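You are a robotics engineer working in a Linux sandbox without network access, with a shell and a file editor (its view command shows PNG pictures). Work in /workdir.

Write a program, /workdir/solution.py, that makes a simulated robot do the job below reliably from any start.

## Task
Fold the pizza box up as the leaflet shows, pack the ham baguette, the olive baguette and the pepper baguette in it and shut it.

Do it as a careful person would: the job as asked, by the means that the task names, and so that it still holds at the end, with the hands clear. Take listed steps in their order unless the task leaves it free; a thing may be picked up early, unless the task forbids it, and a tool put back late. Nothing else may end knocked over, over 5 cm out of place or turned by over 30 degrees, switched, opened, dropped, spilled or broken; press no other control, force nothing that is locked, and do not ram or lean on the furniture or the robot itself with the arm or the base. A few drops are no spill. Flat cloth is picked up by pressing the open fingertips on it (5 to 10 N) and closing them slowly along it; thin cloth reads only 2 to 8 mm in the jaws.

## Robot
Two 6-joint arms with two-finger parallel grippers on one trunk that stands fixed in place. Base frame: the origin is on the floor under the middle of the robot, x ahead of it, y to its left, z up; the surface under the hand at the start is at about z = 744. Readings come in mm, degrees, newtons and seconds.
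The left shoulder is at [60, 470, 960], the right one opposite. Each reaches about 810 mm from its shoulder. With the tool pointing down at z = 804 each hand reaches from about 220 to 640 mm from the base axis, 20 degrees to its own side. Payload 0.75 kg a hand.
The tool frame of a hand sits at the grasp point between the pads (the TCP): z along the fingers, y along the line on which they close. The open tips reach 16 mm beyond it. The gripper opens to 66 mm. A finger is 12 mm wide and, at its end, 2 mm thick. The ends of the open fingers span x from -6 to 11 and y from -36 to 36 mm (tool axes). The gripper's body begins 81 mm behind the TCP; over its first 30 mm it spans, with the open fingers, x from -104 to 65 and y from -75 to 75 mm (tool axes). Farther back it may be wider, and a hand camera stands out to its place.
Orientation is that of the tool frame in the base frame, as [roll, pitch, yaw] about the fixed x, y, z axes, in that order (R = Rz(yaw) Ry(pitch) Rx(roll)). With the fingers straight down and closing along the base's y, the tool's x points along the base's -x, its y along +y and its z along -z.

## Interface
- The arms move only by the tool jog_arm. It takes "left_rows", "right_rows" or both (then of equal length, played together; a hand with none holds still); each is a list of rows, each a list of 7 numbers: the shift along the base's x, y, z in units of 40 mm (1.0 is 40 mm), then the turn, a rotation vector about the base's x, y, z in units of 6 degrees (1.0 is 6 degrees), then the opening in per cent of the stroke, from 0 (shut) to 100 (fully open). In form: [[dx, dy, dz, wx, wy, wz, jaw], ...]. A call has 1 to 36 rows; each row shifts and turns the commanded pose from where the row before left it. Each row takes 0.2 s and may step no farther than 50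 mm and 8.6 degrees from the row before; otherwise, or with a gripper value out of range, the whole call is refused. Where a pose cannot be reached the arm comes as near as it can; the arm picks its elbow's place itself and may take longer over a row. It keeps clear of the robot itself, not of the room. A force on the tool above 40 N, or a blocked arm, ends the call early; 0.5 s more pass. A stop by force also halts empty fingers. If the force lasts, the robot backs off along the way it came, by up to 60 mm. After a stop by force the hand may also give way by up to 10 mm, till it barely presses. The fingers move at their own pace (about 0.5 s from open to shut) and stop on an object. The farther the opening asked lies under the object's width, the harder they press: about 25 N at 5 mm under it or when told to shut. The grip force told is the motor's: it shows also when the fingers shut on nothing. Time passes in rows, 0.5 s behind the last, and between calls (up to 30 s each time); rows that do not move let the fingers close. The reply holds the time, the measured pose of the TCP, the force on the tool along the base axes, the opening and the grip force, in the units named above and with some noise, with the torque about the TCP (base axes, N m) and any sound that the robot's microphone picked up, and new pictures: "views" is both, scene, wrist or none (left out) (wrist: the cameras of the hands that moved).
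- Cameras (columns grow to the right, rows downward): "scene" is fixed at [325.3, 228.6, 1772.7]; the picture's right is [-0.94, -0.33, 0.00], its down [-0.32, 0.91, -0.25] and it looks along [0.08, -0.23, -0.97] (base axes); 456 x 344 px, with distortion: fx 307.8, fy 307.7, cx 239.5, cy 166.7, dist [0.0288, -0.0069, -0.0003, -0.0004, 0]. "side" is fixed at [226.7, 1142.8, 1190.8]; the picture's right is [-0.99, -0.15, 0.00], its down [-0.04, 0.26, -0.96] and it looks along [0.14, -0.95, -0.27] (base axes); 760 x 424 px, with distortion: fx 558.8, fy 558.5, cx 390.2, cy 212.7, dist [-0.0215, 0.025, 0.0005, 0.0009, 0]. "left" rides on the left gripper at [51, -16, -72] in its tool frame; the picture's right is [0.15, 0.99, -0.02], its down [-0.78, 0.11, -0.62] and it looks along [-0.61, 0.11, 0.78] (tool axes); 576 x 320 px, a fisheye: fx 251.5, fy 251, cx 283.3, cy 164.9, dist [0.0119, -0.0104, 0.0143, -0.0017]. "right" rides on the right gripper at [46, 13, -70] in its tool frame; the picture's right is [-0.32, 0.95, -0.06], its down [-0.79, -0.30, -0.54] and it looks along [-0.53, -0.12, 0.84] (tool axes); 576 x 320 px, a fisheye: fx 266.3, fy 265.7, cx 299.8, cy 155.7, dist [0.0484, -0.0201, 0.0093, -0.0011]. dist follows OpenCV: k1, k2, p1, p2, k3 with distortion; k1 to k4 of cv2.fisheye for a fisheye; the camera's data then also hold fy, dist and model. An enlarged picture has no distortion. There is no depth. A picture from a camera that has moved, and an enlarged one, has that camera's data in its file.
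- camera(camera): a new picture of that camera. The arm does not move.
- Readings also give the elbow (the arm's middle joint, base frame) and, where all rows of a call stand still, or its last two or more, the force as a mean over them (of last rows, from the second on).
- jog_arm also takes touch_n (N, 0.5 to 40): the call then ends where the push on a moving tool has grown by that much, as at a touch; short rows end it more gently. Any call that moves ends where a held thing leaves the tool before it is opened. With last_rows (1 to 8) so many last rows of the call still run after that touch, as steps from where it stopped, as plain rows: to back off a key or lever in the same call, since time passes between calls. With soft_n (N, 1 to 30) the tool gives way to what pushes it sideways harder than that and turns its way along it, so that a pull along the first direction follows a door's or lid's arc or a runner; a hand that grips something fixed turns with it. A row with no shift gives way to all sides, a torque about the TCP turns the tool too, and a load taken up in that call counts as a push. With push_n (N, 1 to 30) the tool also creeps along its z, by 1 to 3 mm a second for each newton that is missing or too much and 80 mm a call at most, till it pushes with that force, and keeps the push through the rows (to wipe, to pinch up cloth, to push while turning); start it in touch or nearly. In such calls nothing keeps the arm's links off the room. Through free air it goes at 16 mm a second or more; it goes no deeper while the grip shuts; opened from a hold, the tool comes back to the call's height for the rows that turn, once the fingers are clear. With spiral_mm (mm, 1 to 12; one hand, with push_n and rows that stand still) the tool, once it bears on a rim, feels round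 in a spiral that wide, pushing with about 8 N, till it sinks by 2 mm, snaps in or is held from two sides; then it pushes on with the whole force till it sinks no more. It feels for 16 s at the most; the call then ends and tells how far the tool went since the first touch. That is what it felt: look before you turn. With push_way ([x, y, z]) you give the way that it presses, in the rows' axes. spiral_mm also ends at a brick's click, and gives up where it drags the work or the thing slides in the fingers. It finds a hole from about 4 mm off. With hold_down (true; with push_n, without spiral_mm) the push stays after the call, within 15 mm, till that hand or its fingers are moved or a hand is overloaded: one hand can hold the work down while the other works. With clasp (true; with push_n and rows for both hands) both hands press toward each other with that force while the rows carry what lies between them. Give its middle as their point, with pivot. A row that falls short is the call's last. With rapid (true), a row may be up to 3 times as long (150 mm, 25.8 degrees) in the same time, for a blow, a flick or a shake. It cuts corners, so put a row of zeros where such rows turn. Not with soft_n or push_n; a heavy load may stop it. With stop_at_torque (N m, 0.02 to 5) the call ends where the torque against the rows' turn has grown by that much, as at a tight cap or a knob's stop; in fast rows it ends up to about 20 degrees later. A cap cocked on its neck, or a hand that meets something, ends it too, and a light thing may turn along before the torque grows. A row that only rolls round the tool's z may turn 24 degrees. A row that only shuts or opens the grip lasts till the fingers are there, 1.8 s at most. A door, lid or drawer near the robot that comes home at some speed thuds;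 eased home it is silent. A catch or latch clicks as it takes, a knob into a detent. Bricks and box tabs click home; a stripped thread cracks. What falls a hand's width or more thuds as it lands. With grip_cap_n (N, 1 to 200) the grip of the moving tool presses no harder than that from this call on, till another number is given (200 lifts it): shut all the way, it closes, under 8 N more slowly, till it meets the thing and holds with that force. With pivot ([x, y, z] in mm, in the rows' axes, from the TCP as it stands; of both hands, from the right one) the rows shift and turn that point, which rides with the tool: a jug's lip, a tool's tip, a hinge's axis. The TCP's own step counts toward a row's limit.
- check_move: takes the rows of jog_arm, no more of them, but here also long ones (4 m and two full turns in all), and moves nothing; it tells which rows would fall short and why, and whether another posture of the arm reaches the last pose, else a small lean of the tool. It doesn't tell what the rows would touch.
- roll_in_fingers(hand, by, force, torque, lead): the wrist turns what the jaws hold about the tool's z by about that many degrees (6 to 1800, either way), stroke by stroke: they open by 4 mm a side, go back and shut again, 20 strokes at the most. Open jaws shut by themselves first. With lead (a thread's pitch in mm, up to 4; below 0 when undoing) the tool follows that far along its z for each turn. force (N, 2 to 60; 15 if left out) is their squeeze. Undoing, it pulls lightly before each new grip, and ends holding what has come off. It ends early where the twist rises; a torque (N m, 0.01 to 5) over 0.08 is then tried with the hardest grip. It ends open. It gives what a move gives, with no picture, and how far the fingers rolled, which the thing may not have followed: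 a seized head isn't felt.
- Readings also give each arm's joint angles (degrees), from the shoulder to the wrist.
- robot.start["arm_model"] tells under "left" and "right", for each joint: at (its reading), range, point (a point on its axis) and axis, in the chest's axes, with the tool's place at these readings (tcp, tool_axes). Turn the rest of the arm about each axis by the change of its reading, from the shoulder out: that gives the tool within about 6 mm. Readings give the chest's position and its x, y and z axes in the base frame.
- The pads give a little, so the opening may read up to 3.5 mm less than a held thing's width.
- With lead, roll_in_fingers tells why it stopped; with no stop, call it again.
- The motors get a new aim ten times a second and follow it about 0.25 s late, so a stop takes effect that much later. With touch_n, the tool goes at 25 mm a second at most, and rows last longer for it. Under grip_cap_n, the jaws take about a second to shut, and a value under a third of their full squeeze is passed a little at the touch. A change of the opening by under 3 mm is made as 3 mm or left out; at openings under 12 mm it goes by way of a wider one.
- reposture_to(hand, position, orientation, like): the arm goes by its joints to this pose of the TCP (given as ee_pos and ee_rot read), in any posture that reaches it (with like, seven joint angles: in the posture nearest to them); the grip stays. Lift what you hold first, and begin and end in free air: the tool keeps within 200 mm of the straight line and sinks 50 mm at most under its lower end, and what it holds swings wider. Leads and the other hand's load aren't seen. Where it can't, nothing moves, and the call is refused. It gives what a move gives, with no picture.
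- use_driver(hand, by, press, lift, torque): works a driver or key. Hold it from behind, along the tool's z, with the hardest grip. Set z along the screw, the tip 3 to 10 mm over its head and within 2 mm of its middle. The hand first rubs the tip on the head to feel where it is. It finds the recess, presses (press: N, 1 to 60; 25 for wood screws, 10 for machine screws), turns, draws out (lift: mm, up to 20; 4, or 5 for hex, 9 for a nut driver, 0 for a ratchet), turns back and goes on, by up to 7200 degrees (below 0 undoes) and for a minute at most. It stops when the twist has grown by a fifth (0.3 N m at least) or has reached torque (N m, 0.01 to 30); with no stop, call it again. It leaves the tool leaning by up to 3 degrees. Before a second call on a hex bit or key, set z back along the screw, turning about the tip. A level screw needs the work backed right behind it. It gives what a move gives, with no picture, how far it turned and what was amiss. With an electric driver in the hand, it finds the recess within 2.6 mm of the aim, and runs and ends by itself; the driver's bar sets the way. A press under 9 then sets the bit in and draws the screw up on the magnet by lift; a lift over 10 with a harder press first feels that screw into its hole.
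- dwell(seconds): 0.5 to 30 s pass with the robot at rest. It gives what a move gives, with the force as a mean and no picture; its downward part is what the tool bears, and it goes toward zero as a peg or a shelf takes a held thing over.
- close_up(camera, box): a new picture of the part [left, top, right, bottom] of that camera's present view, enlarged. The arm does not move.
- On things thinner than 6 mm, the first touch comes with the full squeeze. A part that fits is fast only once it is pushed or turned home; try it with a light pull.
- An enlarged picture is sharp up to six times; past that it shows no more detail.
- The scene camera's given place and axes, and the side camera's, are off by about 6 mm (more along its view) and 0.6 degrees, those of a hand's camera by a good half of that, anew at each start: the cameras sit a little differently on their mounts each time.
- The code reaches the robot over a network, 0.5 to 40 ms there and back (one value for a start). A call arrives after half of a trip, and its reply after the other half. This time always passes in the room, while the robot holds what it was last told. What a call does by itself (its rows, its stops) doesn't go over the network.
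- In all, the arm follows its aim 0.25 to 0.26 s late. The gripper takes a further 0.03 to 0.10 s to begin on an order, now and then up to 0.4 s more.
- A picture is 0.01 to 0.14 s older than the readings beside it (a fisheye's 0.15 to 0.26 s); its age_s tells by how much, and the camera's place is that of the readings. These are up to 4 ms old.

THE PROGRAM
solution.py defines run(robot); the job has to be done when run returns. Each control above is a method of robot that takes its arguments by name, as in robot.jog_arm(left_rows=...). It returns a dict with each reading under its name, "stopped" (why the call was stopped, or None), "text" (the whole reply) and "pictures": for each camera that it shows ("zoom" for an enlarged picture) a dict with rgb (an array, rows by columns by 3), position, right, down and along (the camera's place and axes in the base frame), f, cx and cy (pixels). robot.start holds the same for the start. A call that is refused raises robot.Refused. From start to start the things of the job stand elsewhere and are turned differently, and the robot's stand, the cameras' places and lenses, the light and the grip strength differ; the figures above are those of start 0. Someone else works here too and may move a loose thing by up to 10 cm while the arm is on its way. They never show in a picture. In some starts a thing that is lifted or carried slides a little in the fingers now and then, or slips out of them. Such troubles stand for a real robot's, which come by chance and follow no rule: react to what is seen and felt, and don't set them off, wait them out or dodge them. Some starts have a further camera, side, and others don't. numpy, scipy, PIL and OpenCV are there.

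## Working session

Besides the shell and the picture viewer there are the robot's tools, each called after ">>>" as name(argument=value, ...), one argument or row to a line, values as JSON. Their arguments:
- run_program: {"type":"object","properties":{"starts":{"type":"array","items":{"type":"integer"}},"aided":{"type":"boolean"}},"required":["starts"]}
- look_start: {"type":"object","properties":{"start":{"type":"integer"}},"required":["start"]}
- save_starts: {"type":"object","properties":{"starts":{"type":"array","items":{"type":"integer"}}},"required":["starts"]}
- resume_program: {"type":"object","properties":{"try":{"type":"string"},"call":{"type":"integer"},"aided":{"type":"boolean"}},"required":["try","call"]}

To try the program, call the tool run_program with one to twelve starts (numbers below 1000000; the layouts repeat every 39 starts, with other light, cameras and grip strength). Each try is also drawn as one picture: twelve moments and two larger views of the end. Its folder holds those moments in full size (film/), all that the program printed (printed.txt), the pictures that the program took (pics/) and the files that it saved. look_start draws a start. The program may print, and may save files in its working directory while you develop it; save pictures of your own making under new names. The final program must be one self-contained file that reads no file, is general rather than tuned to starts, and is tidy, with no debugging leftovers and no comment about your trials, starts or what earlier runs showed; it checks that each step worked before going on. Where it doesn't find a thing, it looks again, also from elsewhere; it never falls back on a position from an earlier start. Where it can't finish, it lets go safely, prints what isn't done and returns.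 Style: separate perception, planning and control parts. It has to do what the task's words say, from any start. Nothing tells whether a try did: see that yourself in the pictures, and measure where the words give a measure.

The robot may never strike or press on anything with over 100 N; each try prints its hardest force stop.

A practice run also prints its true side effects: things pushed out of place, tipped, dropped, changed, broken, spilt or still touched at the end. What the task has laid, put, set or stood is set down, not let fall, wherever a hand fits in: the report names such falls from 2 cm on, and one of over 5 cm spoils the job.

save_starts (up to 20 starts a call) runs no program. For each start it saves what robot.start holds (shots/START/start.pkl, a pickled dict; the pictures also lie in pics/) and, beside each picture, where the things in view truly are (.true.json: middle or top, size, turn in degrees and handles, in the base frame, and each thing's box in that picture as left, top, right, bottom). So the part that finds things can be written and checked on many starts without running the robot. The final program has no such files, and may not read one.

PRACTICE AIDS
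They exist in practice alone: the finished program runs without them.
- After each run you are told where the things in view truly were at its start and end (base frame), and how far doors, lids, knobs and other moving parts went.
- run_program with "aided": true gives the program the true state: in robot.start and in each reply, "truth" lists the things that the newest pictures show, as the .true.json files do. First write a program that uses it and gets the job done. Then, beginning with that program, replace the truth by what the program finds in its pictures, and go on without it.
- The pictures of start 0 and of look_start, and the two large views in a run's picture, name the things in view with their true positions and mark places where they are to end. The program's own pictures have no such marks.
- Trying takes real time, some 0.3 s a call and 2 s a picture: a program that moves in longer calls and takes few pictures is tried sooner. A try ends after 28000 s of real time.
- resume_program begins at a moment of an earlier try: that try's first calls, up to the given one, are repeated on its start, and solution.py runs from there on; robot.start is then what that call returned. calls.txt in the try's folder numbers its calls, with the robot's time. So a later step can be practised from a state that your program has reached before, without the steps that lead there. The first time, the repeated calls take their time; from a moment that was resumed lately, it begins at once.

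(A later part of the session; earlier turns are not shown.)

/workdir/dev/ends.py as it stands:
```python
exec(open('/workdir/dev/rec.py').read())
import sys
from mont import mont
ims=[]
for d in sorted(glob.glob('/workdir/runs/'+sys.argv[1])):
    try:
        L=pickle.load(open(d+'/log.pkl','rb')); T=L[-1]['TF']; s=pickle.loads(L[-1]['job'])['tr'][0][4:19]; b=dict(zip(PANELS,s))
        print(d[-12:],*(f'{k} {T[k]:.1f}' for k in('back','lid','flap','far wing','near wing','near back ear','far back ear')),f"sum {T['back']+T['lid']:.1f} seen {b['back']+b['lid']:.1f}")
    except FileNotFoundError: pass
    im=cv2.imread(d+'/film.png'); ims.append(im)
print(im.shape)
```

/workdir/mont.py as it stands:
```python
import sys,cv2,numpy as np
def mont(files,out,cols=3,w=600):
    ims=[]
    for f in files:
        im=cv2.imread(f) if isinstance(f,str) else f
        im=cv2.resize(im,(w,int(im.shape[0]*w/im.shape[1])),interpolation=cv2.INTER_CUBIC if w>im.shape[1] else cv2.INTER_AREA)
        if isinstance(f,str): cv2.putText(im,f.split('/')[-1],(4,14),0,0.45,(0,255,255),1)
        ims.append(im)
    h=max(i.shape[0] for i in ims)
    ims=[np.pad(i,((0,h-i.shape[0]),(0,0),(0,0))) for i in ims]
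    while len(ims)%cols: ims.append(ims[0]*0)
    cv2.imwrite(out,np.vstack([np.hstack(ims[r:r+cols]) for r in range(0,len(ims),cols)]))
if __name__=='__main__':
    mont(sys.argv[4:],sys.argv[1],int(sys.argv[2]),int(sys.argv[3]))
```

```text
truly, at the start (base frame, mm): pizza box middle [365.0, -66.0, 735.0], turned -148.0 degrees; ham baguette middle [434.0, 386.0, 748.0], turned 149.0 degrees; pizza box inside top [366.0, -67.0, 736.0], turned -148.0 degrees; olive baguette middle [388.0, 319.0, 748.0], turned 135.0 degrees; pepper baguette middle [352.0, 235.0, 748.0], turned -19.0 degrees; baking tray middle [389.0, 308.0, 739.0], turned 145.0 degrees; pizza box left front ear middle [398.0, 99.0, 735.0], turned to -0.0 degrees (shut 90.0, open 0.0); pizza box front wall middle [301.0, 37.0, 735.0], turned to -0.0 degrees (shut 90.0, open 0.0); pizza box right front ear middle [202.0, -23.0, 735.0], turned to -0.0 degrees (shut 90.0, open 0.0); pizza box right side middle [267.0, -127.0, 735.0], turned to 0.0 degrees (shut 90.0, open 0.0); pizza box wall top middle [287.0, 60.0, 735.0], turned to -0.0 degrees (shut 90.0, open 0.0); pizza box inner wall middle [272.0, 83.0, 735.0], turned to 0.0 degrees (shut 90.0, open 0.0); pizza box left side middle [463.0, -5.0, 735.0], turned to 0.0 degrees (shut 90.0, open 0.0); pizza box back wall middle [429.0, -168.0, 735.0], turned to -0.0 degrees (shut 90.0, open 0.0); pizza box right back ear middle [330.0, -229.0, 735.0], turned to 0.0 degrees (shut 90.0, open 0.0); pizza box left back ear middle [526.0, -107.0, 735.0], turned to 0.0 degrees (shut 90.0, open 0.0)
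truly, at the end (base frame, mm): pizza box middle [383.0, 2.0, 735.0], turned 164.0 degrees; ham baguette middle [400.0, 57.0, 747.0], turned 164.0 degrees; pizza box inside top [383.0, 1.0, 736.0], turned 164.0 degrees; olive baguette middle [383.0, 0.0, 747.0], turned 162.0 degrees; pepper baguette middle [365.0, -59.0, 747.0], turned -15.0 degrees; baking tray middle [389.0, 307.0, 739.0], turned 145.0 degrees; pizza box wall top middle [408.0, 92.0, 784.0], turned to 80.3 degrees (shut 90.0, open 0.0); pizza box left back ear middle [420.0, -105.0, 759.0], turned to 89.6 degrees (shut 90.0, open 0.0); pizza box right front ear middle [348.0, 109.0, 759.0], turned to 89.6 degrees (shut 90.0, open 0.0); pizza box front wall middle [409.0, 96.0, 759.0], turned to 89.5 degrees (shut 90.0, open 0.0); pizza box inner wall middle [407.0, 89.0, 761.0], turned to 98.7 degrees (shut 90.0, open 0.0); pizza box lid flap middle [407.0, 85.0, 763.0], turned to 90.0 degrees (shut 90.0, open 0.0); pizza box back wall middle [357.0, -91.0, 759.0], turned to 89.9 degrees (shut 90.0, open 0.0); pizza box left front ear middle [469.0, 75.0, 759.0], turned to 89.6 degrees (shut 90.0, open 0.0); pizza box right back ear middle [296.0, -70.0, 759.0], turned to 89.6 degrees (shut 90.0, open 0.0)
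truly, parts that move: pizza box left front ear turns from 90 (shut) to 0 (open) degrees: -0 at the start, -24.8 to 144.5 on the way, 89.6 at the end; pizza box front wall turns from 90 (shut) to 0 (open) degrees: -0 at the start, -0.1 to 91.3 on the way, 89.5 at the end; pizza box right front ear turns from 90 (shut) to 0 (open) degrees: -0 at the start, -51.5 to 136.5 on the way, 89.6 at the end; pizza box right side turns from 90 (shut) to 0 (open) degrees: 0 at the start, 0 to 152.8 on the way, 89.6 at the end; pizza box wall top turns from 90 (shut) to 0 (open) degrees: -0 at the start, -0 to 98.1 on the way, 80.3 at the end; pizza box inner wall turns from 90 (shut) to 0 (open) degrees: 0 at the start, 0 to 109.2 on the way, 98.7 at the end; pizza box left side turns from 90 (shut) to 0 (open) degrees: 0 at the start, 0 to 145.1 on the way, 89.1 at the end; pizza box back wall turns from 90 (shut) to 0 (open) degrees: -0 at the start, -0.7 to 90.5 on the way, 89.9 at the end

start 228: the program ran to its end; ended at 1036 s after 592 calls; force stops 0; side effects: none; picture: runs/066_start228/film.png
truly, at the start (base frame, mm): pizza box middle [453.0, -127.0, 735.0], turned 173.0 degrees; ham baguette middle [530.0, 199.0, 748.0], turned -69.0 degrees; pizza box inside top [453.0, -129.0, 737.0], turned 173.0 degrees; olive baguette middle [374.0, 223.0, 748.0], turned 110.0 degrees; pepper baguette middle [435.0, 217.0, 748.0], turned -69.0 degrees; pizza box right side middle [339.0, -112.0, 735.0], turned to 0.0 degrees (shut 90.0, open 0.0); pizza box right front ear middle [355.0, 9.0, 735.0], turned to -0.0 degrees (shut 90.0, open 0.0); pizza box right back ear middle [323.0, -231.0, 735.0], turned to 0.0 degrees (shut 90.0, open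 0.0); pizza box front wall middle [469.0, -7.0, 735.0], turned to -0.0 degrees (shut 90.0, open 0.0); baking tray middle [448.0, 209.0, 739.0], turned -89.0 degrees; pizza box wall top middle [472.0, 20.0, 735.0], turned to -0.0 degrees (shut 90.0, open 0.0); pizza box back wall middle [438.0, -247.0, 735.0], turned to -0.0 degrees (shut 90.0, open 0.0); pizza box inner wall middle [476.0, 46.0, 735.0], turned to 0.0 degrees (shut 90.0, open 0.0); pizza box left side middle [568.0, -142.0, 735.0], turned to 0.0 degrees (shut 90.0, open 0.0); pizza box left front ear middle [584.0, -21.0, 735.0], turned to -0.0 degrees (shut 90.0, open 0.0); pizza box right lid wing middle [317.0, -351.0, 735.0], turned to 0.0 degrees (shut 90.0, open 0.0)
truly, at the end (base frame, mm): pizza box middle [373.0, -36.0, 735.0], turned 173.0 degrees; ham baguette middle [375.0, 17.0, 747.0], turned -8.0 degrees; pizza box inside top [373.0, -38.0, 737.0], turned 173.0 degrees; olive baguette middle [365.0, -37.0, 747.0], turned 172.0 degrees; pepper baguette middle [360.0, -97.0, 747.0], turned -8.0 degrees; baking tray middle [448.0, 209.0, 739.0], turned -89.0 degrees; pizza box left back ear middle [426.0, -137.0, 759.0], turned to 89.5 degrees (shut 90.0, open 0.0); leaflet middle [719.0, -295.0, 866.0], turned -83.0 degrees; pizza box back wall middle [361.0, -132.0, 759.0], turned to 89.5 degrees (shut 90.0, open 0.0); pizza box right back ear middle [297.0, -120.0, 759.0], turned to 89.5 degrees (shut 90.0, open 0.0); pizza box wall top middle [385.0, 57.0, 784.0], turned to 81.7 degrees (shut 90.0, open 0.0); pizza box front wall middle [386.0, 60.0, 759.0], turned to 89.5 degrees (shut 90.0, open 0.0); pizza box inner wall middle [385.0, 53.0, 761.0], turned to 97.4 degrees (shut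 90.0, open 0.0); pizza box right front ear middle [323.0, 65.0, 760.0], turned to 89.6 degrees (shut 90.0, open 0.0); pizza box lid middle [373.0, -41.0, 781.0], turned to 92.1 degrees (shut 90.0, open 0.0); pizza box lid flap middle [384.0, 49.0, 759.0], turned to 88.0 degrees (shut 90.0, open 0.0)
truly, parts that move: pizza box right side turns from 90 (shut) to 0 (open) degrees: 0 at the start, 0 to 157.1 on the way, 89.3 at the end; pizza box right front ear turns from 90 (shut) to 0 (open) degrees: -0 at the start, -65 to 138.4 on the way, 89.6 at the end; pizza box right back ear turns from 90 (shut) to 0 (open) degrees: 0 at the start, -66.1 to 148.9 on the way, 89.5 at the end; pizza box front wall turns from 90 (shut) to 0 (open) degrees: -0 at the start, -0 to 90.6 on the way, 89.5 at the end; pizza box wall top turns from 90 (shut) to 0 (open) degrees: -0 at the start, -0 to 97.7 on the way, 81.7 at the end; pizza box back wall turns from 90 (shut) to 0 (open) degrees: -0 at the start, -0.7 to 90.5 on the way, 89.5 at the end; pizza box inner wall turns from 90 (shut) to 0 (open) degrees: 0 at the start, 0 to 109.5 on the way, 97.4 at the end; pizza box left side turns from 90 (shut) to 0 (open) degrees: 0 at the start, 0 to 158.5 on the way, 89.3 at the end

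start 230: the program ran to its end; ended at 1045 s after 604 calls; force stops 0; side effects: none; picture: runs/066_start230/film.png
truly, at the start (base frame, mm): pizza box middle [474.0, -59.0, 750.0], turned -179.0 degrees; ham baguette middle [341.0, 308.0, 762.0], turned 111.0 degrees; pizza box inside top [474.0, -60.0, 752.0], turned -179.0 degrees; olive baguette middle [422.0, 305.0, 762.0], turned -58.0 degrees; pepper baguette middle [488.0, 321.0, 762.0], turned -73.0 degrees; baking tray middle [412.0, 316.0, 754.0], turned -94.0 degrees; pizza box right side middle [358.0, -62.0, 750.0], turned to 0.0 degrees (shut 90.0, open 0.0); pizza box right front ear middle [355.0, 61.0, 750.0], turned to -0.0 degrees (shut 90.0, open 0.0); pizza box right back ear middle [361.0, -182.0, 750.0], turned to 0.0 degrees (shut 90.0, open 0.0); pizza box inner wall middle [469.0, 116.0, 750.0], turned to 0.0 degrees (shut 90.0, open 0.0); pizza box front wall middle [471.0, 62.0, 750.0], turned to -0.0 degrees (shut 90.0, open 0.0); pizza box wall top middle [470.0, 89.0, 750.0], turned to -0.0 degrees (shut 90.0, open 0.0); pizza box back wall middle [477.0, -179.0, 750.0], turned to -0.0 degrees (shut 90.0, open 0.0); pizza box right lid wing middle [374.0, -301.0, 750.0], turned to 0.0 degrees (shut 90.0, open 0.0); pizza box left front ear middle [586.0, 67.0, 750.0], turned to -0.0 degrees (shut 90.0, open 0.0); pizza box left side middle [589.0, -56.0, 750.0], turned to 0.0 degrees (shut 90.0, open 0.0)
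truly, at the end (base frame, mm): pizza box middle [364.0, -10.0, 750.0], turned 179.0 degrees; ham baguette middle [371.0, 45.0, 762.0], turned 180.0 degrees; pizza box inside top [364.0, -12.0, 752.0], turned 179.0 degrees; olive baguette middle [365.0, -13.0, 762.0], turned -3.0 degrees; pepper baguette middle [365.0, -72.0, 762.0], turned 0.0 degrees; baking tray middle [417.0, 316.0, 754.0], turned -94.0 degrees; pizza box left back ear middle [427.0, -105.0, 775.0], turned to 89.5 degrees (shut 90.0, open 0.0); pizza box back wall middle [362.0, -107.0, 775.0], turned to 89.4 degrees (shut 90.0, open 0.0); pizza box wall top middle [366.0, 83.0, 799.0], turned to 81.1 degrees (shut 90.0, open 0.0); pizza box right back ear middle [297.0, -102.0, 775.0], turned to 89.5 degrees (shut 90.0, open 0.0); pizza box front wall middle [366.0, 87.0, 775.0], turned to 89.5 degrees (shut 90.0, open 0.0); pizza box left front ear middle [428.0, 82.0, 775.0], turned to 89.6 degrees (shut 90.0, open 0.0); pizza box inner wall middle [366.0, 79.0, 776.0], turned to 97.9 degrees (shut 90.0, open 0.0); pizza box lid flap middle [366.0, 76.0, 776.0], turned to 88.6 degrees (shut 90.0, open 0.0); pizza box right front ear middle [303.0, 84.0, 775.0], turned to 89.6 degrees (shut 90.0, open 0.0); pizza box lid middle [364.0, -16.0, 797.0], turned to 91.5 degrees (shut 90.0, open 0.0)
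truly, parts that move: pizza box right side turns from 90 (shut) to 0 (open) degrees: 0 at the start, 0 to 155.6 on the way, 89.3 at the end; pizza box right front ear turns from 90 (shut) to 0 (open) degrees: -0 at the start, -61.5 to 140.5 on the way, 89.6 at the end; pizza box right back ear turns from 90 (shut) to 0 (open) degrees: 0 at the start, -61.5 to 146.5 on the way, 89.5 at the end; pizza box inner wall turns from 90 (shut) to 0 (open) degrees: 0 at the start, 0 to 109.5 on the way, 97.9 at the end; pizza box front wall turns from 90 (shut) to 0 (open) degrees: -0 at the start, -0 to 90.5 on the way, 89.5 at the end; pizza box wall top turns from 90 (shut) to 0 (open) degrees: -0 at the start, -0 to 97.5 on the way, 81.1 at the end; pizza box back wall turns from 90 (shut) to 0 (open) degrees: -0 at the start, -0.9 to 90.5 on the way, 89.4 at the end; pizza box right lid wing turns from 90 (shut) to 0 (open) degrees: 0 at the start, 0 to 160.7 on the way, 93.6 at the end
```

```bash
cd /workdir && ./sum '066*' 2>&1 | tail -60; ./py dev/ends.py '066*' 2>&1 | tail -40
```

```text
066_start215 DONE
066_start217
  [360 creasing wings] near wing 75/91(4); near wing 81/93(10);
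  [482 turning flap] back 25/36(76); DONE
066_start219 DONE
066_start220 DONE
066_start221 DONE
066_start222
  [460 turning flap] near wing 72/90(4); DONE
066_start223 DONE
066_start227
  [378 turning wings] flap -9/1(11);
  [507 turning flap] back 45/34(54); DONE
066_start228 DONE
066_start229
  [0 finding things] 6:l16/16;
  [425 creasing wings] near wing 70/93(4); DONE
066_start230
  [52 raising sides] near 78/90(7); DONE
066_start232
  [187 raising front wall] #209r the forc; !stopped in row 5 (right hand): the force on ;
  [429 creasing wings] near wing 72/90(4); DONE
066_start215 back 88.0 lid 90.9 flap 88.7 far wing 93.7 near wing 94.2 near back ear 89.4 far back ear 89.5 sum 178.9 seen 177.8
066_start217 back 89.2 lid 92.3 flap 87.8 far wing 96.2 near wing 92.8 near back ear 89.5 far back ear 89.5 sum 181.5 seen 183.7
066_start219 back 87.3 lid 92.3 flap 87.3 far wing 92.4 near wing 88.5 near back ear 89.4 far back ear 89.4 sum 179.6 seen 178.7
066_start220 back 89.8 lid 90.1 flap 90.1 far wing 97.2 near wing 95.0 near back ear 89.6 far back ear 89.6 sum 179.9 seen 180.1
066_start221 back 90.0 lid 91.9 flap 88.4 far wing 90.1 near wing 91.2 near back ear 89.6 far back ear 89.6 sum 181.9 seen 182.5
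066_start222 back 87.7 lid 94.1 flap 85.7 far wing 97.6 near wing 90.3 near back ear 89.4 far back ear 89.4 sum 181.8 seen 183.4
066_start223 back 89.9 lid 90.2 flap 90.0 far wing 95.9 near wing 92.0 near back ear 89.6 far back ear 89.6 sum 180.1 seen 179.5
066_start227 back 89.1 lid 92.3 flap 87.7 far wing 92.3 near wing 94.9 near back ear 89.5 far back ear 89.5 sum 181.4 seen 179.2
066_start228 back 89.5 lid 92.1 flap 88.0 far wing 94.6 near wing 94.9 near back ear 89.5 far back ear 89.5 sum 181.6 seen 178.9
066_start229 back 87.4 lid 93.4 flap 86.3 far wing 91.6 near wing 94.5 near back ear 89.6 far back ear 89.6 sum 180.8 seen 181.2
066_start230 back 89.4 lid 91.5 flap 88.6 far wing 96.8 near wing 93.6 near back ear 89.5 far back ear 89.5 sum 180.9 seen 179.0
066_start232 back 89.0 lid 91.6 flap 88.4 far wing 94.7 near wing 97.5 near back ear 89.5 far back ear 89.5 sum 180.6 seen 178.1
(1000, 1280, 3)
```

```bash
cd /workdir && wc -l src/*.py && head -40 src/a_kin.py && cat mk && awk 'length>120{print FILENAME": "FNR}' src/*.py
```

```text
   189 src/a_kin.py
   134 src/b_box.py
   589 src/c_see.py
   405 src/d_stroke.py
   313 src/e_plan.py
   252 src/f_ctl.py
   379 src/g_job.py
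  2261 total
import re
from contextlib import suppress
from dataclasses import dataclass, field, replace
from functools import cached_property
from itertools import compress, permutations, product
from random import random

import cv2
import numpy as np
from scipy.ndimage import map_coordinates
from scipy.optimize import least_squares
from scipy.spatial.distance import cdist
from scipy.spatial.transform import Rotation

# ======================================================================================
# Geometry and kinematics (millimetres and degrees throughout)
# ======================================================================================

HANDS = ("left", "right")
UP = np.array([0.0, 0.0, 1.0])
DOWN = np.diag([-1.0, 1.0, -1.0])
FLANGE = np.array([[0.0, 0.0, 1.0], [0.0, 1.0, 0.0], [-1.0, 0.0, 0.0]])
UPPER_ARM = np.array([60.0, 0.0, 300.0])
FOREARM = 300.0
HAND = 199.8
TIP = 16.0
STROKE = 66.0
JOINT_LOW = np.array([-120.0, -70.0, 26.0, -168.0, 16.0, -168.0])
JOINT_HIGH = np.array([120.0, 67.0, 160.0, 168.0, 121.0, 168.0])


def vec(*values):
    return np.array(values, float)


def unit(v):
    return v / np.maximum(np.linalg.norm(v, axis=-1, keepdims=True), 1e-12)


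def sin(angle):
#!/bin/bash
cd /workdir; cat src/[a-y]_*.py dev/dbg.py > solution.py
[ -n "$RES" ] && python3 dev/res.py $RES >> solution.py
cat "$@" >> solution.py; python3 -m py_compile solution.py
```

```bash
cd /workdir && cat src/a_kin.py src/b_box.py
```

```text
import re
from contextlib import suppress
from dataclasses import dataclass, field, replace
from functools import cached_property
from itertools import compress, permutations, product
from random import random

import cv2
import numpy as np
from scipy.ndimage import map_coordinates
from scipy.optimize import least_squares
from scipy.spatial.distance import cdist
from scipy.spatial.transform import Rotation

# ======================================================================================
# Geometry and kinematics (millimetres and degrees throughout)
# ======================================================================================

HANDS = ("left", "right")
UP = np.array([0.0, 0.0, 1.0])
DOWN = np.diag([-1.0, 1.0, -1.0])
FLANGE = np.array([[0.0, 0.0, 1.0], [0.0, 1.0, 0.0], [-1.0, 0.0, 0.0]])
UPPER_ARM = np.array([60.0, 0.0, 300.0])
FOREARM = 300.0
HAND = 199.8
TIP = 16.0
STROKE = 66.0
JOINT_LOW = np.array([-120.0, -70.0, 26.0, -168.0, 16.0, -168.0])
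JOINT_HIGH = np.array([120.0, 67.0, 160.0, 168.0, 121.0, 168.0])


def vec(*values):
    return np.array(values, float)


def unit(v):
    return v / np.maximum(np.linalg.norm(v, axis=-1, keepdims=True), 1e-12)


def sin(angle):
    return np.sin(np.radians(angle))


def cos(angle):
    return np.cos(np.radians(angle))


def atan2(y, x):
    return np.degrees(np.arctan2(y, x))


def wrap(angle, period=360.0):
    return (angle + period / 2) % period - period / 2


def rx(angle):
    c, s = cos(angle), sin(angle)
    return np.array([[1, 0, 0], [0, c, -s], [0, s, c]])


def ry(angle):
    c, s = cos(angle), sin(angle)
    return np.array([[c, 0, s], [0, 1, 0], [-s, 0, c]])


def rz(angle):
    c, s = cos(angle), sin(angle)
    return np.array([[c, -s, 0], [s, c, 0], [0, 0, 1]])


def turn(rotvec):
    """Rotation matrix of a rotation vector."""
    return cv2.Rodrigues(np.radians(np.asarray(rotvec, float)))[0]


def turn_of(matrix):
    """Rotation vector of a rotation matrix."""
    return np.degrees(Rotation.from_matrix(matrix).as_rotvec())


def lean(heading, tilt):
    """Rotation that swings a downward tool's tip by `tilt` towards `heading`."""
    return turn(tilt * vec(sin(heading), -cos(heading), 0))


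class Chain:
    """Kinematics of one six-joint arm."""

    def __init__(self, shoulder):
        self.shoulder = np.asarray(shoulder, float)

    def frames(self, q):
        """Points on and directions of the joint axes, then the TCP's place and axes."""
        r0 = rz(q[0])
        elbow = self.shoulder + r0 @ ry(q[1]) @ UPPER_ARM
        r2 = r0 @ ry(q[1] + q[2] - 90)
        wrist = elbow + FOREARM * r2[:, 0]
        r4 = r2 @ rx(q[3]) @ ry(q[4])
        points = np.array([self.shoulder, self.shoulder, elbow, wrist, wrist, wrist])
        axes = np.array([UP, r0[:, 1], r0[:, 1], r2[:, 0], r4[:, 1], r4[:, 0]])
        return points, axes, wrist + HAND * r4[:, 0], r4 @ rx(q[5]) @ FLANGE

    def pose(self, q):
        return self.frames(q)[2:]

    def jacobian(self, q):
        points, axes, tcp, _ = self.frames(q)
        return np.c_[np.radians(np.cross(axes, tcp - points)), axes].T

    def gravity(self, q):
        """Approximate torque of the arm's own weight on each joint."""
        points, axes, tcp, rot = self.frames(q)
        masses = ((0.79, points[1] + 0.69 * (points[2] - points[1]), 2),
                  (0.73, points[2] + 0.62 * (points[3] - points[2]), 3),
                  (0.72, tcp + rot @ vec(-10, 0, -100), 6))
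        torque = np.zeros(6)
        for mass, centre, n in masses:
            arm = centre - points[:n]
            torque[:n] += 9.81e-3 * mass * (arm[:, 0] * axes[:n, 1] - arm[:, 1] * axes[:n, 0])
        return torque

    def joints(self, tcp, rot):
        """Joint angles (elbow up, wrist bent down) for any number of poses; NaN if out of reach."""
        wrist = tcp - HAND * rot[..., 2] - self.shoulder
        upper, span = np.linalg.norm(UPPER_ARM), np.linalg.norm(wrist, axis=-1)
        span = np.where((span > 60) & (span < upper + FOREARM - 0.5), span, np.nan)
        crook = atan2(UPPER_ARM[0], UPPER_ARM[2])
        rise = np.degrees(np.arccos((upper ** 2 + span ** 2 - FOREARM ** 2) / (2 * upper * span)))
        bend = np.degrees(np.arccos((upper ** 2 + FOREARM ** 2 - span ** 2) / (2 * upper * FOREARM)))
        q0 = atan2(wrist[..., 1], wrist[..., 0])
        q1 = 90 - atan2(wrist[..., 2], np.hypot(wrist[..., 0], wrist[..., 1])) - rise - crook
        q2 = 180 - bend + crook
        c0, s0, c2, s2 = (f(a)[..., None] for a in (q0, q1 + q2 - 90) for f in (cos, sin))
        x, y, z = np.moveaxis(rot @ FLANGE.T, -2, 0)
        x, y = c0 * x + s0 * y, c0 * y - s0 * x
        x, z = c2 * x - s2 * z, s2 * x + c2 * z
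        q4 = atan2(np.hypot(x[..., 1], x[..., 2]), x[..., 0])
        return np.stack([q0, q1, q2, atan2(y[..., 0], -z[..., 0]), q4, atan2(x[..., 1], x[..., 2])], -1)

    def bones(self, q):
        """Points along the forearm and on into the hand."""
        points, _, tcp, _ = self.frames(q)
        return np.r_[np.linspace(points[2], points[3], 9), np.linspace(points[3], tcp, 6)[1:3]]

    def tip_pose(self, q):
        tcp, rot = self.pose(q)
        return tcp + TIP * rot[:, 2], rot

    def solve(self, tip, rot):
        return self.joints(tip - TIP * rot[..., 2], rot)


# The hand's rail, motor, bracket and camera, as blocks in tool axes from between the fingertips.
HAND_PARTS = np.array([[[-30, -75, -121], [30, 75, -97]], [[-33, -33, -250], [33, 33, -121]],
                       [[-104, -22, -158], [-30, 22, -108]], [[30, -28, -115], [66, 28, -78]]], float)


def finger_size(depth):
    """Half the width, and the thickness, of a finger so far behind its tip."""
    return np.minimum(6 + 0.35 * depth, 27), np.minimum(2 + 0.43 * depth, 26)


def finger_points(gap, depths):
    return np.array([(sx * finger_size(d)[0], sy * (gap / 2 + finger_size(d)[1]), -d)
                     for d in depths for sx in (-1, 1) for sy in (-1, 1)])


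BODY_POINTS = np.array([corner for part in HAND_PARTS for corner in product(*part.T)]
                       + [(x, y, -97) for x in (-30, 30) for y in (-40, 0, 40)]
                       + [(x, y, -185) for x in (-33, 33) for y in (-33, 33)] + [(0, -75, -97), (0, 75, -97)])
SHUT_HAND, OPEN_HAND = (np.r_[finger_points(gap, (0, 15, 32, 57)), BODY_POINTS] for gap in (0, STROKE))


def hand_points(tips, rots, gaps):
    """Points on the hand's surface, for each of several poses."""
    shapes = SHUT_HAND + (OPEN_HAND - SHUT_HAND) * (gaps / STROKE)[:, None, None]
    return tips[:, None] + shapes @ rots.transpose(0, 2, 1)


def hand_distance(points, tips, rots, gaps, spared=0.0):
    """Distance of points from the hand in each of several poses; the `spared` end of the fingers is left out."""
    x, y, z = np.moveaxis((points - tips[:, None]) @ rots, -1, 0)
    width, thickness = finger_size(np.maximum(-z, 0))
    beyond = np.abs(y) - gaps[:, None] / 2
    distance = np.maximum.reduce([np.abs(x) - width, -beyond, beyond - thickness, z + spared, -97 - z])
    for low, high in HAND_PARTS:
        faces = [np.maximum(a - v, v - b) for v, a, b in zip((x, y, z), low, high)]
        distance = np.minimum(distance, np.maximum.reduce(faces))
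    return distance

# ======================================================================================
# The box: its cut, in the frame of its base (x to the far side, y to the front wall)
# ======================================================================================

CARD = 3.2


def mirrored(half):
    return half + [(-x, y) for x, y in reversed(half)]


def cut_panels():
    """Each panel's parent, a point on its crease, its way from the crease, and its flat outline."""
    panels = {
        "base": (None, (0, 0), (0, 1), mirrored([(91.5, -96.5), (91.5, 96.5)])),
        "front": ("base", (0, 96.5), (0, 1), mirrored([(93, 96.5), (93, 144.5)])),
        "rim": ("front", (0, 144.5), (0, 1), mirrored([(88.6, 144.5), (88.6, 151.4)])),
        "inner": ("rim", (0, 151.4), (0, 1), mirrored([(88.6, 151.4), (86, 196.4)])),
        "back": ("base", (0, -96.5), (0, -1), mirrored([(91, -145), (91, -96.5)])),
        "lid": ("back", (0, -145), (0, -1), mirrored([(87.3, -326.2), (87.3, -145)])),
        "flap": ("lid", (0, -326.2), (0, -1), mirrored([(70.7, -365.3), (82, -326.2)]))}
    for s, side in ((1, "far"), (-1, "near")):
        for name, parent, crease, way, outline in (
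                (side, "base", (91.5, 0), (1, 0), [(91.5, -93.2), (139.5, -93.2), (139.5, 93.2), (91.5, 93.2)]),
                (side + " front ear", side, (116.3, 93.2), (0, 1),
                 [(94.8, 93.2), (137.9, 93.2), (137.9, 132.5), (128, 152.3), (94.8, 152.3)]),
                (side + " back ear", side, (116.3, -93.2), (0, -1),
                 [(94.8, -147.5), (128, -147.5), (137.9, -129), (137.9, -93.2), (94.8, -93.2)]),
                (side + " wing", "lid", (87.3, -236), (1, 0),
                 [(87.3, -318.5), (127.2, -304.3), (127.2, -194), (120.5, -180), (112, -166.5), (102.5, -156.5),
                  (87.3, -150.5)])):
            panels[name] = (parent, (s * crease[0], crease[1]), (s * way[0], way[1]),
                            [(s * x, y) for x, y in outline][::s])
    return {name: (parent, vec(*crease, 0), vec(*way, 0), np.c_[outline, np.zeros(len(outline))])
            for name, (parent, crease, way, outline) in panels.items()}


def outline_points(outline, step):
    """Points along a closed outline, and the outward normal at each."""
    points, normals = [], []
    for a, b in zip(outline, np.roll(outline, -1, 0)):
        count = int(np.ceil(np.linalg.norm(b - a) / step))
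        points += [a + (b - a) * (i + 0.5) / count for i in range(count)]
        normals += [np.cross(unit(b - a), UP)] * count
    return np.array(points), np.array(normals)


PANELS = cut_panels()
SURFACES = {name: np.concatenate([outline, outline_points(outline, 10)[0],
                                  outline_points((outline + outline.mean(0)) / 2, 30)[0]])
            for name, (_, _, _, outline) in PANELS.items()}


class Box:
    """Where the box stands (the table's point under its middle) and how far each crease is folded."""

    def __init__(self, origin, yaw, folds=None):
        self.origin, self.yaw = np.array(origin, float), float(yaw)
        self.folds = dict(folds or dict.fromkeys(PANELS, 0.0))

    @property
    def rot(self):
        return rz(self.yaw)

    def at(self, x, y, z=0.0):
        return self.origin + self.rot @ vec(x, y, z)

    def local(self, points):
        return (points - self.origin) @ self.rot

    def folded(self, changes):
        return Box(self.origin, self.yaw, {**self.folds, **changes})

    def frame(self, name):
        """Rotation and shift that take a panel's flat coordinates to the base frame."""
        parent, crease, way, _ = PANELS[name]
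        if parent is None:
            return self.rot, self.origin + CARD / 2 * UP
        rot, shift = self.frame(parent)
        fold = turn(self.folds[name] * vec(way[1], -way[0], 0))
        return rot @ fold, shift + rot @ (crease - fold @ crease)

    def place(self, name, points):
        rot, shift = self.frame(name)
        return np.asarray(points, float) @ rot.T + shift

    def crease(self, name):
        """A crease's middle and its axes: out to the unfolded panel, along the crease, and to the inside."""
        parent, crease, way, _ = PANELS[name]
        return self.place(parent, crease), self.frame(parent)[0] @ np.c_[way, np.cross(UP, way), UP]

    def surface(self):
        return np.concatenate([self.place(name, points) for name, points in SURFACES.items()])

    def standing(self):
        return [wall for wall in ("far", "near", "front") if self.folds[wall] > 65]

    def at_origin(self):
        return Box(np.zeros(3), 0, self.folds)


class Block:
    """A convex obstacle, as planes with outward normals."""

    def __init__(self, normals, points, loose=False):
        self.normals, self.loose = unit(np.array(normals, float)), loose
        self.offsets = (self.normals * points).sum(1)

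    def distance(self, points):
        return (self.normals @ points.reshape(-1, 3).T - self.offsets[:, None]).max(0).reshape(points.shape[:-1])


def upright_block(centre, yaw, size, slanted=False):
    """A block standing on `centre`; a slanted one slopes down to its own -y edge."""
    normals = np.r_[np.eye(3), -np.eye(3)[:2]]
    points = normals * size * vec(0.5, 0.5, 1)
    if slanted:
        normals[4] = 0, -size[2], size[1]
    return Block(normals @ rz(yaw).T, centre + points @ rz(yaw).T, loose=True)


def hull_block(points):
    """The upright prism round points."""
    corners = points[cv2.convexHull(points[:, :2].astype(np.float32), returnPoints=False)[:, 0]]
    return Block(np.cross(np.roll(corners, -1, 0) - corners, UP), corners)


def robot_blocks(table_height, shoulders):
    """The robot's slab, under which flat card fits, its column and its shoulders, with the margin that it keeps."""
    ways = np.array([UP, *(rz(angle)[:, 0] for angle in range(-90, 91, 45))])
    return [Block([(1, 0, 0), UP, -UP], [(180, 0, 0), 845 * UP, (table_height + 12) * UP]),
            Block([(1, 0, 0), (1, 1, 0), (1, -1, 0), UP], [(100, 0, 0), (100, 190, 0), (100, -190, 0), 845 * UP]),
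            *(Block(ways, shoulder + 58 * ways) for shoulder in shoulders)]
```

```bash
cd /workdir && cat src/g_job.py
```

```text
# ======================================================================================
# The job
# ======================================================================================

HOLD = 22.0
GENTLE_GRIP = 4.0
TRIES = 8
SLOTS = {"ham": 52.0, "olive": -4.0, "pepper": -60.0}
LOCKED = {"far": 90, "near": 90, "far front ear": 90, "near front ear": 90, "front": 90, "rim": 80, "inner": 99}
SHUT = {"back": 89, "lid": 91, "flap": 87, "far wing": 90, "near wing": 90, "far back ear": 90, "near back ear": 90}


class Job:
    def __init__(self, robot):
        self.rig = Rig(robot)
        self.eyes = Eyes(self.rig)
        self.room, self.on_table, self.surveyed = None, [], False
        self.loaves, self.packed, self.covered = {}, set(), False
        self.tries = 0  # how many tries the present step has had
        self.whim = 0.0  # how far chance may sway the choice of a stroke
        self.berth = 0.0  # how many mm more than usual the hands keep apart
        self.brush = 0.0  # by how many mm loose things may be brushed, where there is no other way

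    @property
    def box(self):
        return self.eyes.tracker.box

    # ---- looking

    def survey(self):
        """Find the blank and the other things, and learn the cameras' colours and the arms' errors from the blank."""
        eyes = self.eyes
        first = [eyes.view(hand, self.rig.robot.start["pictures"][hand]) for hand in HANDS if not self.room]
        self.look_round()
        for view in (eyes.take("scene"), *first):
            if eyes.update([view]):
                eyes.learn_colours(view)
        for views in self.looks_at([self.box.at(0, y) for y in (-230, -80, 70)], 5):
            eyes.learn_colours(views[-1])
        self.on_table, self.loaves = [], {}
        self.look_round()
        self.surveyed = True

    def looks_at(self, targets, count):
        """Look at targets from so many places with each hand, giving the views from one place after another."""
        for hand, arm in self.rig.arms.items():
            for q in most_varied(viewpoints(arm.chain, self.room, self.box, targets, (90, 170)), arm.q, count):
                with suppress(NoWay, NotSeen):
                    self.go({hand: q})
                    yield self.look([hand])

    def look(self, hands=HANDS):
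        self.rig.call("dwell", seconds=0.5)
        views = [self.eyes.box_view(), *map(self.eyes.take, hands)]
        if not self.eyes.update(views):
            raise NotSeen("the box is not as it was")
        return views

    def look_round(self):
        """Swing the arms aside and find everything, wherever it may be."""
        eyes = self.eyes
        for outwards in (15, 35, -5):
            if self.room:
                self.go({hand: parked(hand, outwards) for hand in HANDS})
            else:
                self.rig.swing(outwards)
            if (eyes.tracker and eyes.update([eyes.box_view()])) or eyes.find_box():
                expected = {name: self.box.at(0, SLOTS[name]) if name in self.packed else loaf
                            for name, loaf in self.loaves.items()}
                found = eyes.find_room(expected, 0 if self.covered else len(SLOTS))
                if found:
                    return self.furnish(*found)
        raise Trouble("the box, the leaflet and the three baguettes are not all in sight")

    def furnish(self, leaflet, tray, loaves):
        """Make the planner's room from the things found. The table reaches at least as far as things lay on it."""
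        def block(pose, size, slanted=False):
            return upright_block(vec(*pose[:2], self.box.origin[2]), pose[3], size - self.brush * vec(2, 2, 0), slanted)

        outside = [loaf for loaf in loaves.values() if np.abs(self.box.local(loaf[:3])).max() > 96]
        self.on_table = self.on_table or [self.box.surface(), posed(rectangle(tray[1]), tray[0]),
                                          posed(rectangle(LEAFLET)[[0, 2]], leaflet)]
        self.loaves, shoulders = loaves, [chain.shoulder for chain in self.rig.chains.values()]
        self.room = Room([*robot_blocks(self.box.origin[2], shoulders), block(leaflet, LEAFLET, slanted=True)],
                         [block(*tray), *(block(loaf, LOAF + 12 * UP) for loaf in outside)],
                         hull_block(np.concatenate(self.on_table)))

    def inspect(self, broken_off=False):
        """Measure the creases that were worked on, looking from elsewhere till the first of them shows clearly.

        If a stroke was broken off, even a faint sight tells more than what the stroke should have done.
        """
        eyes, seen = self.eyes, []
        if self.covered:
            seen += [views[-1] for views in self.looks_at([self.box.at(0, 80, 45)], 2)]
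            self.go({})
        views = self.look()
        if eyes.unsure:
            name, seen = next(iter(eyes.unsure)), seen + views
            middle = self.box.place(name, PANELS[name][3].mean(0))
            others = self.looks_at([middle], 3)
            while name not in eyes.find_folds(seen, eyes.unsure) and (more := next(others, None)):
                views = more
                seen += more
            if broken_off:
                chief = {crease: eyes.unsure[crease] for crease in (name, *STRIPS.get(name, ()))}
                eyes.find_folds(seen, chief, least=-np.inf)
            eyes.unsure = {}
            eyes.update(views)

    def recover(self):
        """After any trouble: draw the hands back, and see how things stand."""
        self.rig.let_go(*(arm for arm in self.rig.arms.values() if arm.at_work))
        self.look_round()
        if self.eyes.unsure:
            self.inspect(broken_off=True)

    # ---- getting ready for a stroke

    def go(self, goals):
        """Take hands to their goals; one that has none keeps out of the way."""
        self.rig.travel(self.room, self.box, {hand: goals.get(hand, parked(hand)) for hand in HANDS})

    def plan(self, choose):
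        """The plan that `choose` makes with a planner; the box is first slid elsewhere if that helps much."""
        def best(places):
            return choose(Planner(self.rig.chains, self.room, self.box, places, self.whim, self.berth))

        for good_enough in (3.2, 5, 8, 12, np.inf):
            here, elsewhere = best(None), Plan()
            if here.cost <= good_enough:
                break
            self.look_round()
            for too_dear, fineness, nudge in ((0, 1, 0), (6, 3, 0), (18, 3, 22)):
                if min(here, elsewhere).cost > too_dear:
                    elsewhere = min(elsewhere, best(places_within_sliding(self.box, self.room, fineness, nudge)))
            if not elsewhere.cost < min(here.cost - 0.5, 0.85 * here.cost):
                break
            self.slide(elsewhere.box)
            if self.room.clearance(self.box.surface()).min() < 0:
                self.look_round()
        if not np.isfinite(here.cost):
            self.brush = min(self.brush + 5, 20)
            raise Trouble("the hands find no room")
        return here

    def slide(self, goal):
        """Slide the box over the table, by a wall or, while it is flat, under two fingertips."""
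        def stages(box):
            return [Box(box.origin + t * (goal.origin - box.origin) * (1, 1, 0),
                        box.yaw + t * (goal.yaw - box.yaw), box.folds) for t in np.linspace(0, 1, 4)]

        places = dict.fromkeys(stages(self.box), 0.0)
        hand, hold = Planner(self.rig.chains, self.room, self.box, places, self.whim).for_sliding()
        self.go({hand: lifted(in_base_frame(hold.keys, self.box)[0], 45)})
        self.look([hand])
        arm, keys = self.rig.arms[hand], [in_base_frame(hold.keys, stage)[0] for stage in stages(self.box)]
        if self.box.standing():
            self.rig.follow(arm, [keys[0], *(replace(key, gap=0.0, step=10) for key in keys)])
        else:
            self.rig.press(arm, keys[0], 16)
            pull = arm.push + 7 * unit(keys[-1].tip - keys[0].tip)
            self.rig.follow(arm, [lifted(key, arm.aim.tip[2] - key.tip[2], push=pull, step=6) for key in keys])
        self.rig.let_go(arm)
        self.eyes.tracker.assume(Tracker.PLACE, (*goal.origin[:2], goal.yaw), (10, 10, 4))
        self.look([hand])

    # ---- folding

    def fold(self, make_strokes, make_holds, panels):
        """Fold whichever of the panels is the easiest to get at, while the other hand holds the box."""
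        plan = self.plan(lambda planner: min(planner.with_holder(make_strokes(self.box.at_origin(), panel), make_holds)
                                             for panel in panels))
        worker, holder = (self.rig.arms[hand] for hand in plan.hands)
        keys, (hold,) = (in_base_frame(stroke.keys, self.box) for stroke in plan.strokes)
        self.go({holder.name: lifted(hold, 45), worker.name: keys[0]})
        self.look()
        keys, (hold,) = (in_base_frame(stroke.keys, self.box) for stroke in plan.strokes)
        if not self.rig.allows({holder: [replace(hold, push=-HOLD * UP)], worker: keys}):
            self.berth += 8
            raise Trouble("the arms would be in each other's way")
        if hold.mark == "grip":
            grip = replace(hold, gap=0.0)
            self.rig.follow(holder, [hold, grip, grip, grip, replace(grip, push=-12 * UP)])
        else:
            self.rig.press(holder, hold, HOLD)
        self.eyes.expect(plan.strokes[0].touches)
        self.run_keys(worker, keys, holder)
        self.rig.let_go(holder)
        self.inspect()

    def run_keys(self, worker, keys, holder):
        """Go through keys, halting at marked ones: to take up where a touch was, to set a crease, to seat the tabs."""
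        placed, done, shift, sink = [], 0, np.zeros(3), 0.0
        for key in keys:
            self.eyes.allow_for(key.folds)
            level = key.push * (1, 1, 0)
            placed.append(replace(key, tip=key.tip + shift - sink * np.linalg.norm(level) * UP))
            if key.mark or key is keys[-1]:
                self.rig.follow(worker, placed[done:], holder)
                for passed in placed[done:]:
                    self.eyes.tracker.assume_folds(passed.folds)
                done = len(placed)
                if key.mark != "edge" and np.linalg.norm(worker.pose[0] - placed[-1].tip) > 15:
                    raise Trouble(f"the {worker.name} hand is held up")
            if key.mark == "edge":
                sink = self.keep_down(worker, holder, *placed[-2:]) / np.linalg.norm(level)
                if unit(level) @ (worker.pose[0] - key.tip) > 11:
                    raise Trouble("the finger has missed the edge")
            if key.mark in ("table", "edge"):
                way = UP if key.mark == "table" else unit(level)
                shift += way * np.clip(way @ (worker.pose[0] - placed[-1].tip), -8, 7)
            if key.mark in ("bend", "crease"):
                self.rig.reach(worker)
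            if key.mark in ("crease", "set"):
                self.rig.call("dwell", seconds=5)
            if key.mark == "tabs":
                self.seat_tabs(worker, holder)

    def keep_down(self, worker, holder, beside, against):
        """If a fingertip rides up as it pushes on an edge, set it on again and aim lower; returns how much lower."""
        depth = 0.0
        for _ in range(3):
            rise = worker.pose[0][2] - against.tip[2]
            if rise > 1:
                depth += rise + 1
                lower = replace(against, tip=against.tip - depth * UP)
                self.rig.follow(worker, [lifted(beside, 5), beside, lower], holder)
        return depth

    def seat_tabs(self, worker, holder):
        """Squeeze the double wall shut, then hold it lightly so that the tabs can drop into their slots."""
        grip = worker.aim
        for _ in range(3):
            for push in ((0, 0, 5), (0, 6, 5), (0, 12, 5), (0, 12, -8), (0, 18, 5)):
                if worker.width > 10:
                    self.rig.follow(worker, [replace(grip, push=self.box.rot @ push)] * 4, holder)
            for squeeze, tilt in ((10, 0), (9, 4), (7, 4), (7, 0), (6, 6)):
                if self.rig.clicks < 2:
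                    key = replace(grip, rot=turn(tilt * self.box.rot[:, 0]) @ grip.rot, push=-8 * UP)
                    self.rig.follow(worker, [key] * 10, holder, grip_cap_n=squeeze)
            self.rig.follow(worker, [lifted(grip, 0, gap=16.0)], holder, grip_cap_n=200)
            if self.rig.clicks >= 2:
                self.eyes.tracker.locked, self.eyes.unsure = LOCKED, {}
                return

    # ---- packing

    def lies_packed(self, name):
        x, y, _ = self.box.local(posed(loaf_outline(*LOAF[:2]), self.loaves[name])).T
        return np.abs(x).max() < 80 and y.max() < 88 and np.abs(y - SLOTS[name]).max() < LOAF[1] / 2 + 14

    def pack(self, name):
        """Lay a baguette in its place in the box; it is put back if the box has gone meanwhile."""
        plan = self.plan(lambda planner: planner.for_packing(self.loaves[name], SLOTS[name]))
        (hand,), (stroke,), loaf = plan.hands, plan.strokes, self.loaves[name]
        arm, (hover, *keys, _, _) = self.rig.arms[hand], in_base_frame(stroke.keys, plan.box)
        self.go({hand: hover})
        for stage in (0, 1):
            self.rig.call("dwell", seconds=0.5)
            seen = self.eyes.find_loaf(hand, loaf)
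            if seen is None:
                raise Trouble("it is not where it was")
            rot = rz(seen[3] - loaf[3])
            keys[:3] = [replace(key, tip=seen[:3] + rot @ (key.tip - loaf[:3]), rot=rot @ key.rot) for key in keys[:3]]
            loaf = seen
            self.run_keys(arm, [keys[stage]], None)
        way = [replace(key, gap=0.0) for key in keys[1:]]
        for ease in (0, 3, 6):
            if arm.width > 54:
                self.rig.follow(arm, [lifted(way[0], ease, step=25)] * 3, grip_cap_n=GENTLE_GRIP)
        if not 25 < arm.width < 56:
            raise Trouble("the jaws have missed it")
        self.rig.follow(arm, way[1:], carrying=True)
        try:
            self.look([hand])
        except Trouble:
            self.rig.follow(arm, way[::-1], carrying=True)
            raise
        above, down, away = in_base_frame(stroke.keys[-3:], self.box)
        self.rig.follow(arm, [replace(above, gap=0.0), lifted(down, -2, gap=0.0, step=6)], carrying=True)
        loose = replace(arm.aim, gap=arm.width + 10)
        self.rig.follow(arm, [loose, loose, loose, replace(away, gap=loose.gap)])
        self.packed.add(name)
        self.look_round()

    # ---- shutting

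    def is_shut(self):
        return not self.eyes.unsure and self.box.folds["back"] + self.box.folds["lid"] > 173.5

    def shut(self):
        """The hands take turns: each goes on till it holds the box or the lid for the other."""
        def go_on(arm, keys):
            count = [*(key.mark for key in keys), "over"].index("over") + 1
            self.run_keys(arm, keys[:count], left if arm is right else right)
            del keys[:count]

        left, right = self.rig.arms.values()
        parts = stop_strokes(), swing_strokes(self.box.at_origin()), tuck_strokes(self.box.at_origin())
        plan = self.plan(lambda planner: planner.in_turn(parts, ("left", "right", "left")))
        self.go({hand: in_base_frame(stroke.keys, self.box)[0] for hand, stroke in zip(HANDS, plan.strokes)})
        self.look()
        stop, swing, tuck = (in_base_frame(stroke.keys, self.box) for stroke in plan.strokes)
        self.eyes.expect(LID)
        self.covered = True
        for arm, keys in ((left, stop), (right, swing), (left, stop)):
            go_on(arm, keys)
        self.rig.travel(self.room, self.box, {"left": tuck.pop(0)})
        for arm, keys in ((left, tuck), (right, swing), (left, tuck), (right, swing)):
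            go_on(arm, keys)
        self.eyes.tracker.assume_folds(SHUT)
        self.inspect()

    # ---- the steps

    def steps(self):
        """What is to be done, in order: each step's name, a test of whether it is done, and a try at it."""
        def folding(name, make_strokes, panels, enough, make_holds=hold_strokes):
            def left():
                return [panel for panel in panels if self.box.folds[panel] < enough - self.tries]

            return name, lambda: not left(), lambda: self.fold(make_strokes, make_holds, left())

        def packing(name):
            return f"packing the {name} baguette", lambda: self.lies_packed(name), lambda: self.pack(name)

        return [("finding the things", lambda: self.surveyed, self.survey),
                folding("raising the sides", side_strokes, ("near", "far"), 80),
                folding("turning the front ears in", ear_strokes, ("near front ear", "far front ear"), 56),
                folding("raising the front wall", front_strokes, ("front",), 25),
                ("locking the front wall", lambda: self.eyes.tracker.locked,
                 lambda: self.fold(roll_strokes, side_holds, ["inner"])),
                folding("turning the back ears in", ear_strokes, ("near back ear", "far back ear"), 84, light_holds),
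                folding("raising the back wall", back_strokes, ("back",), 22),
                folding("turning the wings in", wing_strokes, ("near wing", "far wing"), 47),
                folding("creasing the wings", pinch_strokes, ("near wing", "far wing"), 84),
                folding("turning the flap in", flap_strokes, ("flap",), 38),
                *map(packing, SLOTS),
                ("shutting the box", self.is_shut, self.shut)]

    def achieve(self, name, done, attempt):
        """Try at a step till it is seen to be done; later tries differ from the first ones."""
        upset, self.berth, self.brush = False, 0.0, 0.0
        for self.tries in range(TRIES + 1):
            try:
                if upset:
                    self.recover()
                self.whim, upset = 1.0 * (upset or self.tries > 1), False
                if done():
                    return
                if self.tries < TRIES:
                    attempt()
            except (Trouble, ValueError, cv2.error, self.rig.robot.Refused) as trouble:
                print(f"Trouble in {name}: {trouble}")
                upset = True
        raise Trouble("it does not come right")

    def give_up(self):
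        """Let go and draw back, as far as that can be done."""
        with suppress(Trouble, self.rig.robot.Refused):
            self.rig.let_go(*(arm for arm in self.rig.arms.values() if arm.at_work))
            if self.room:
                self.go({})


def run(robot):
    job = Job(robot)
    steps = job.steps()
    try:
        while steps:
            job.achieve(*steps[0])
            del steps[0]
        print("The box is folded, packed and shut.")
    except (Trouble, robot.Refused) as trouble:
        print(f"Not done: {', '.join(name for name, _, _ in steps)} ({trouble}).")
        job.give_up()
```

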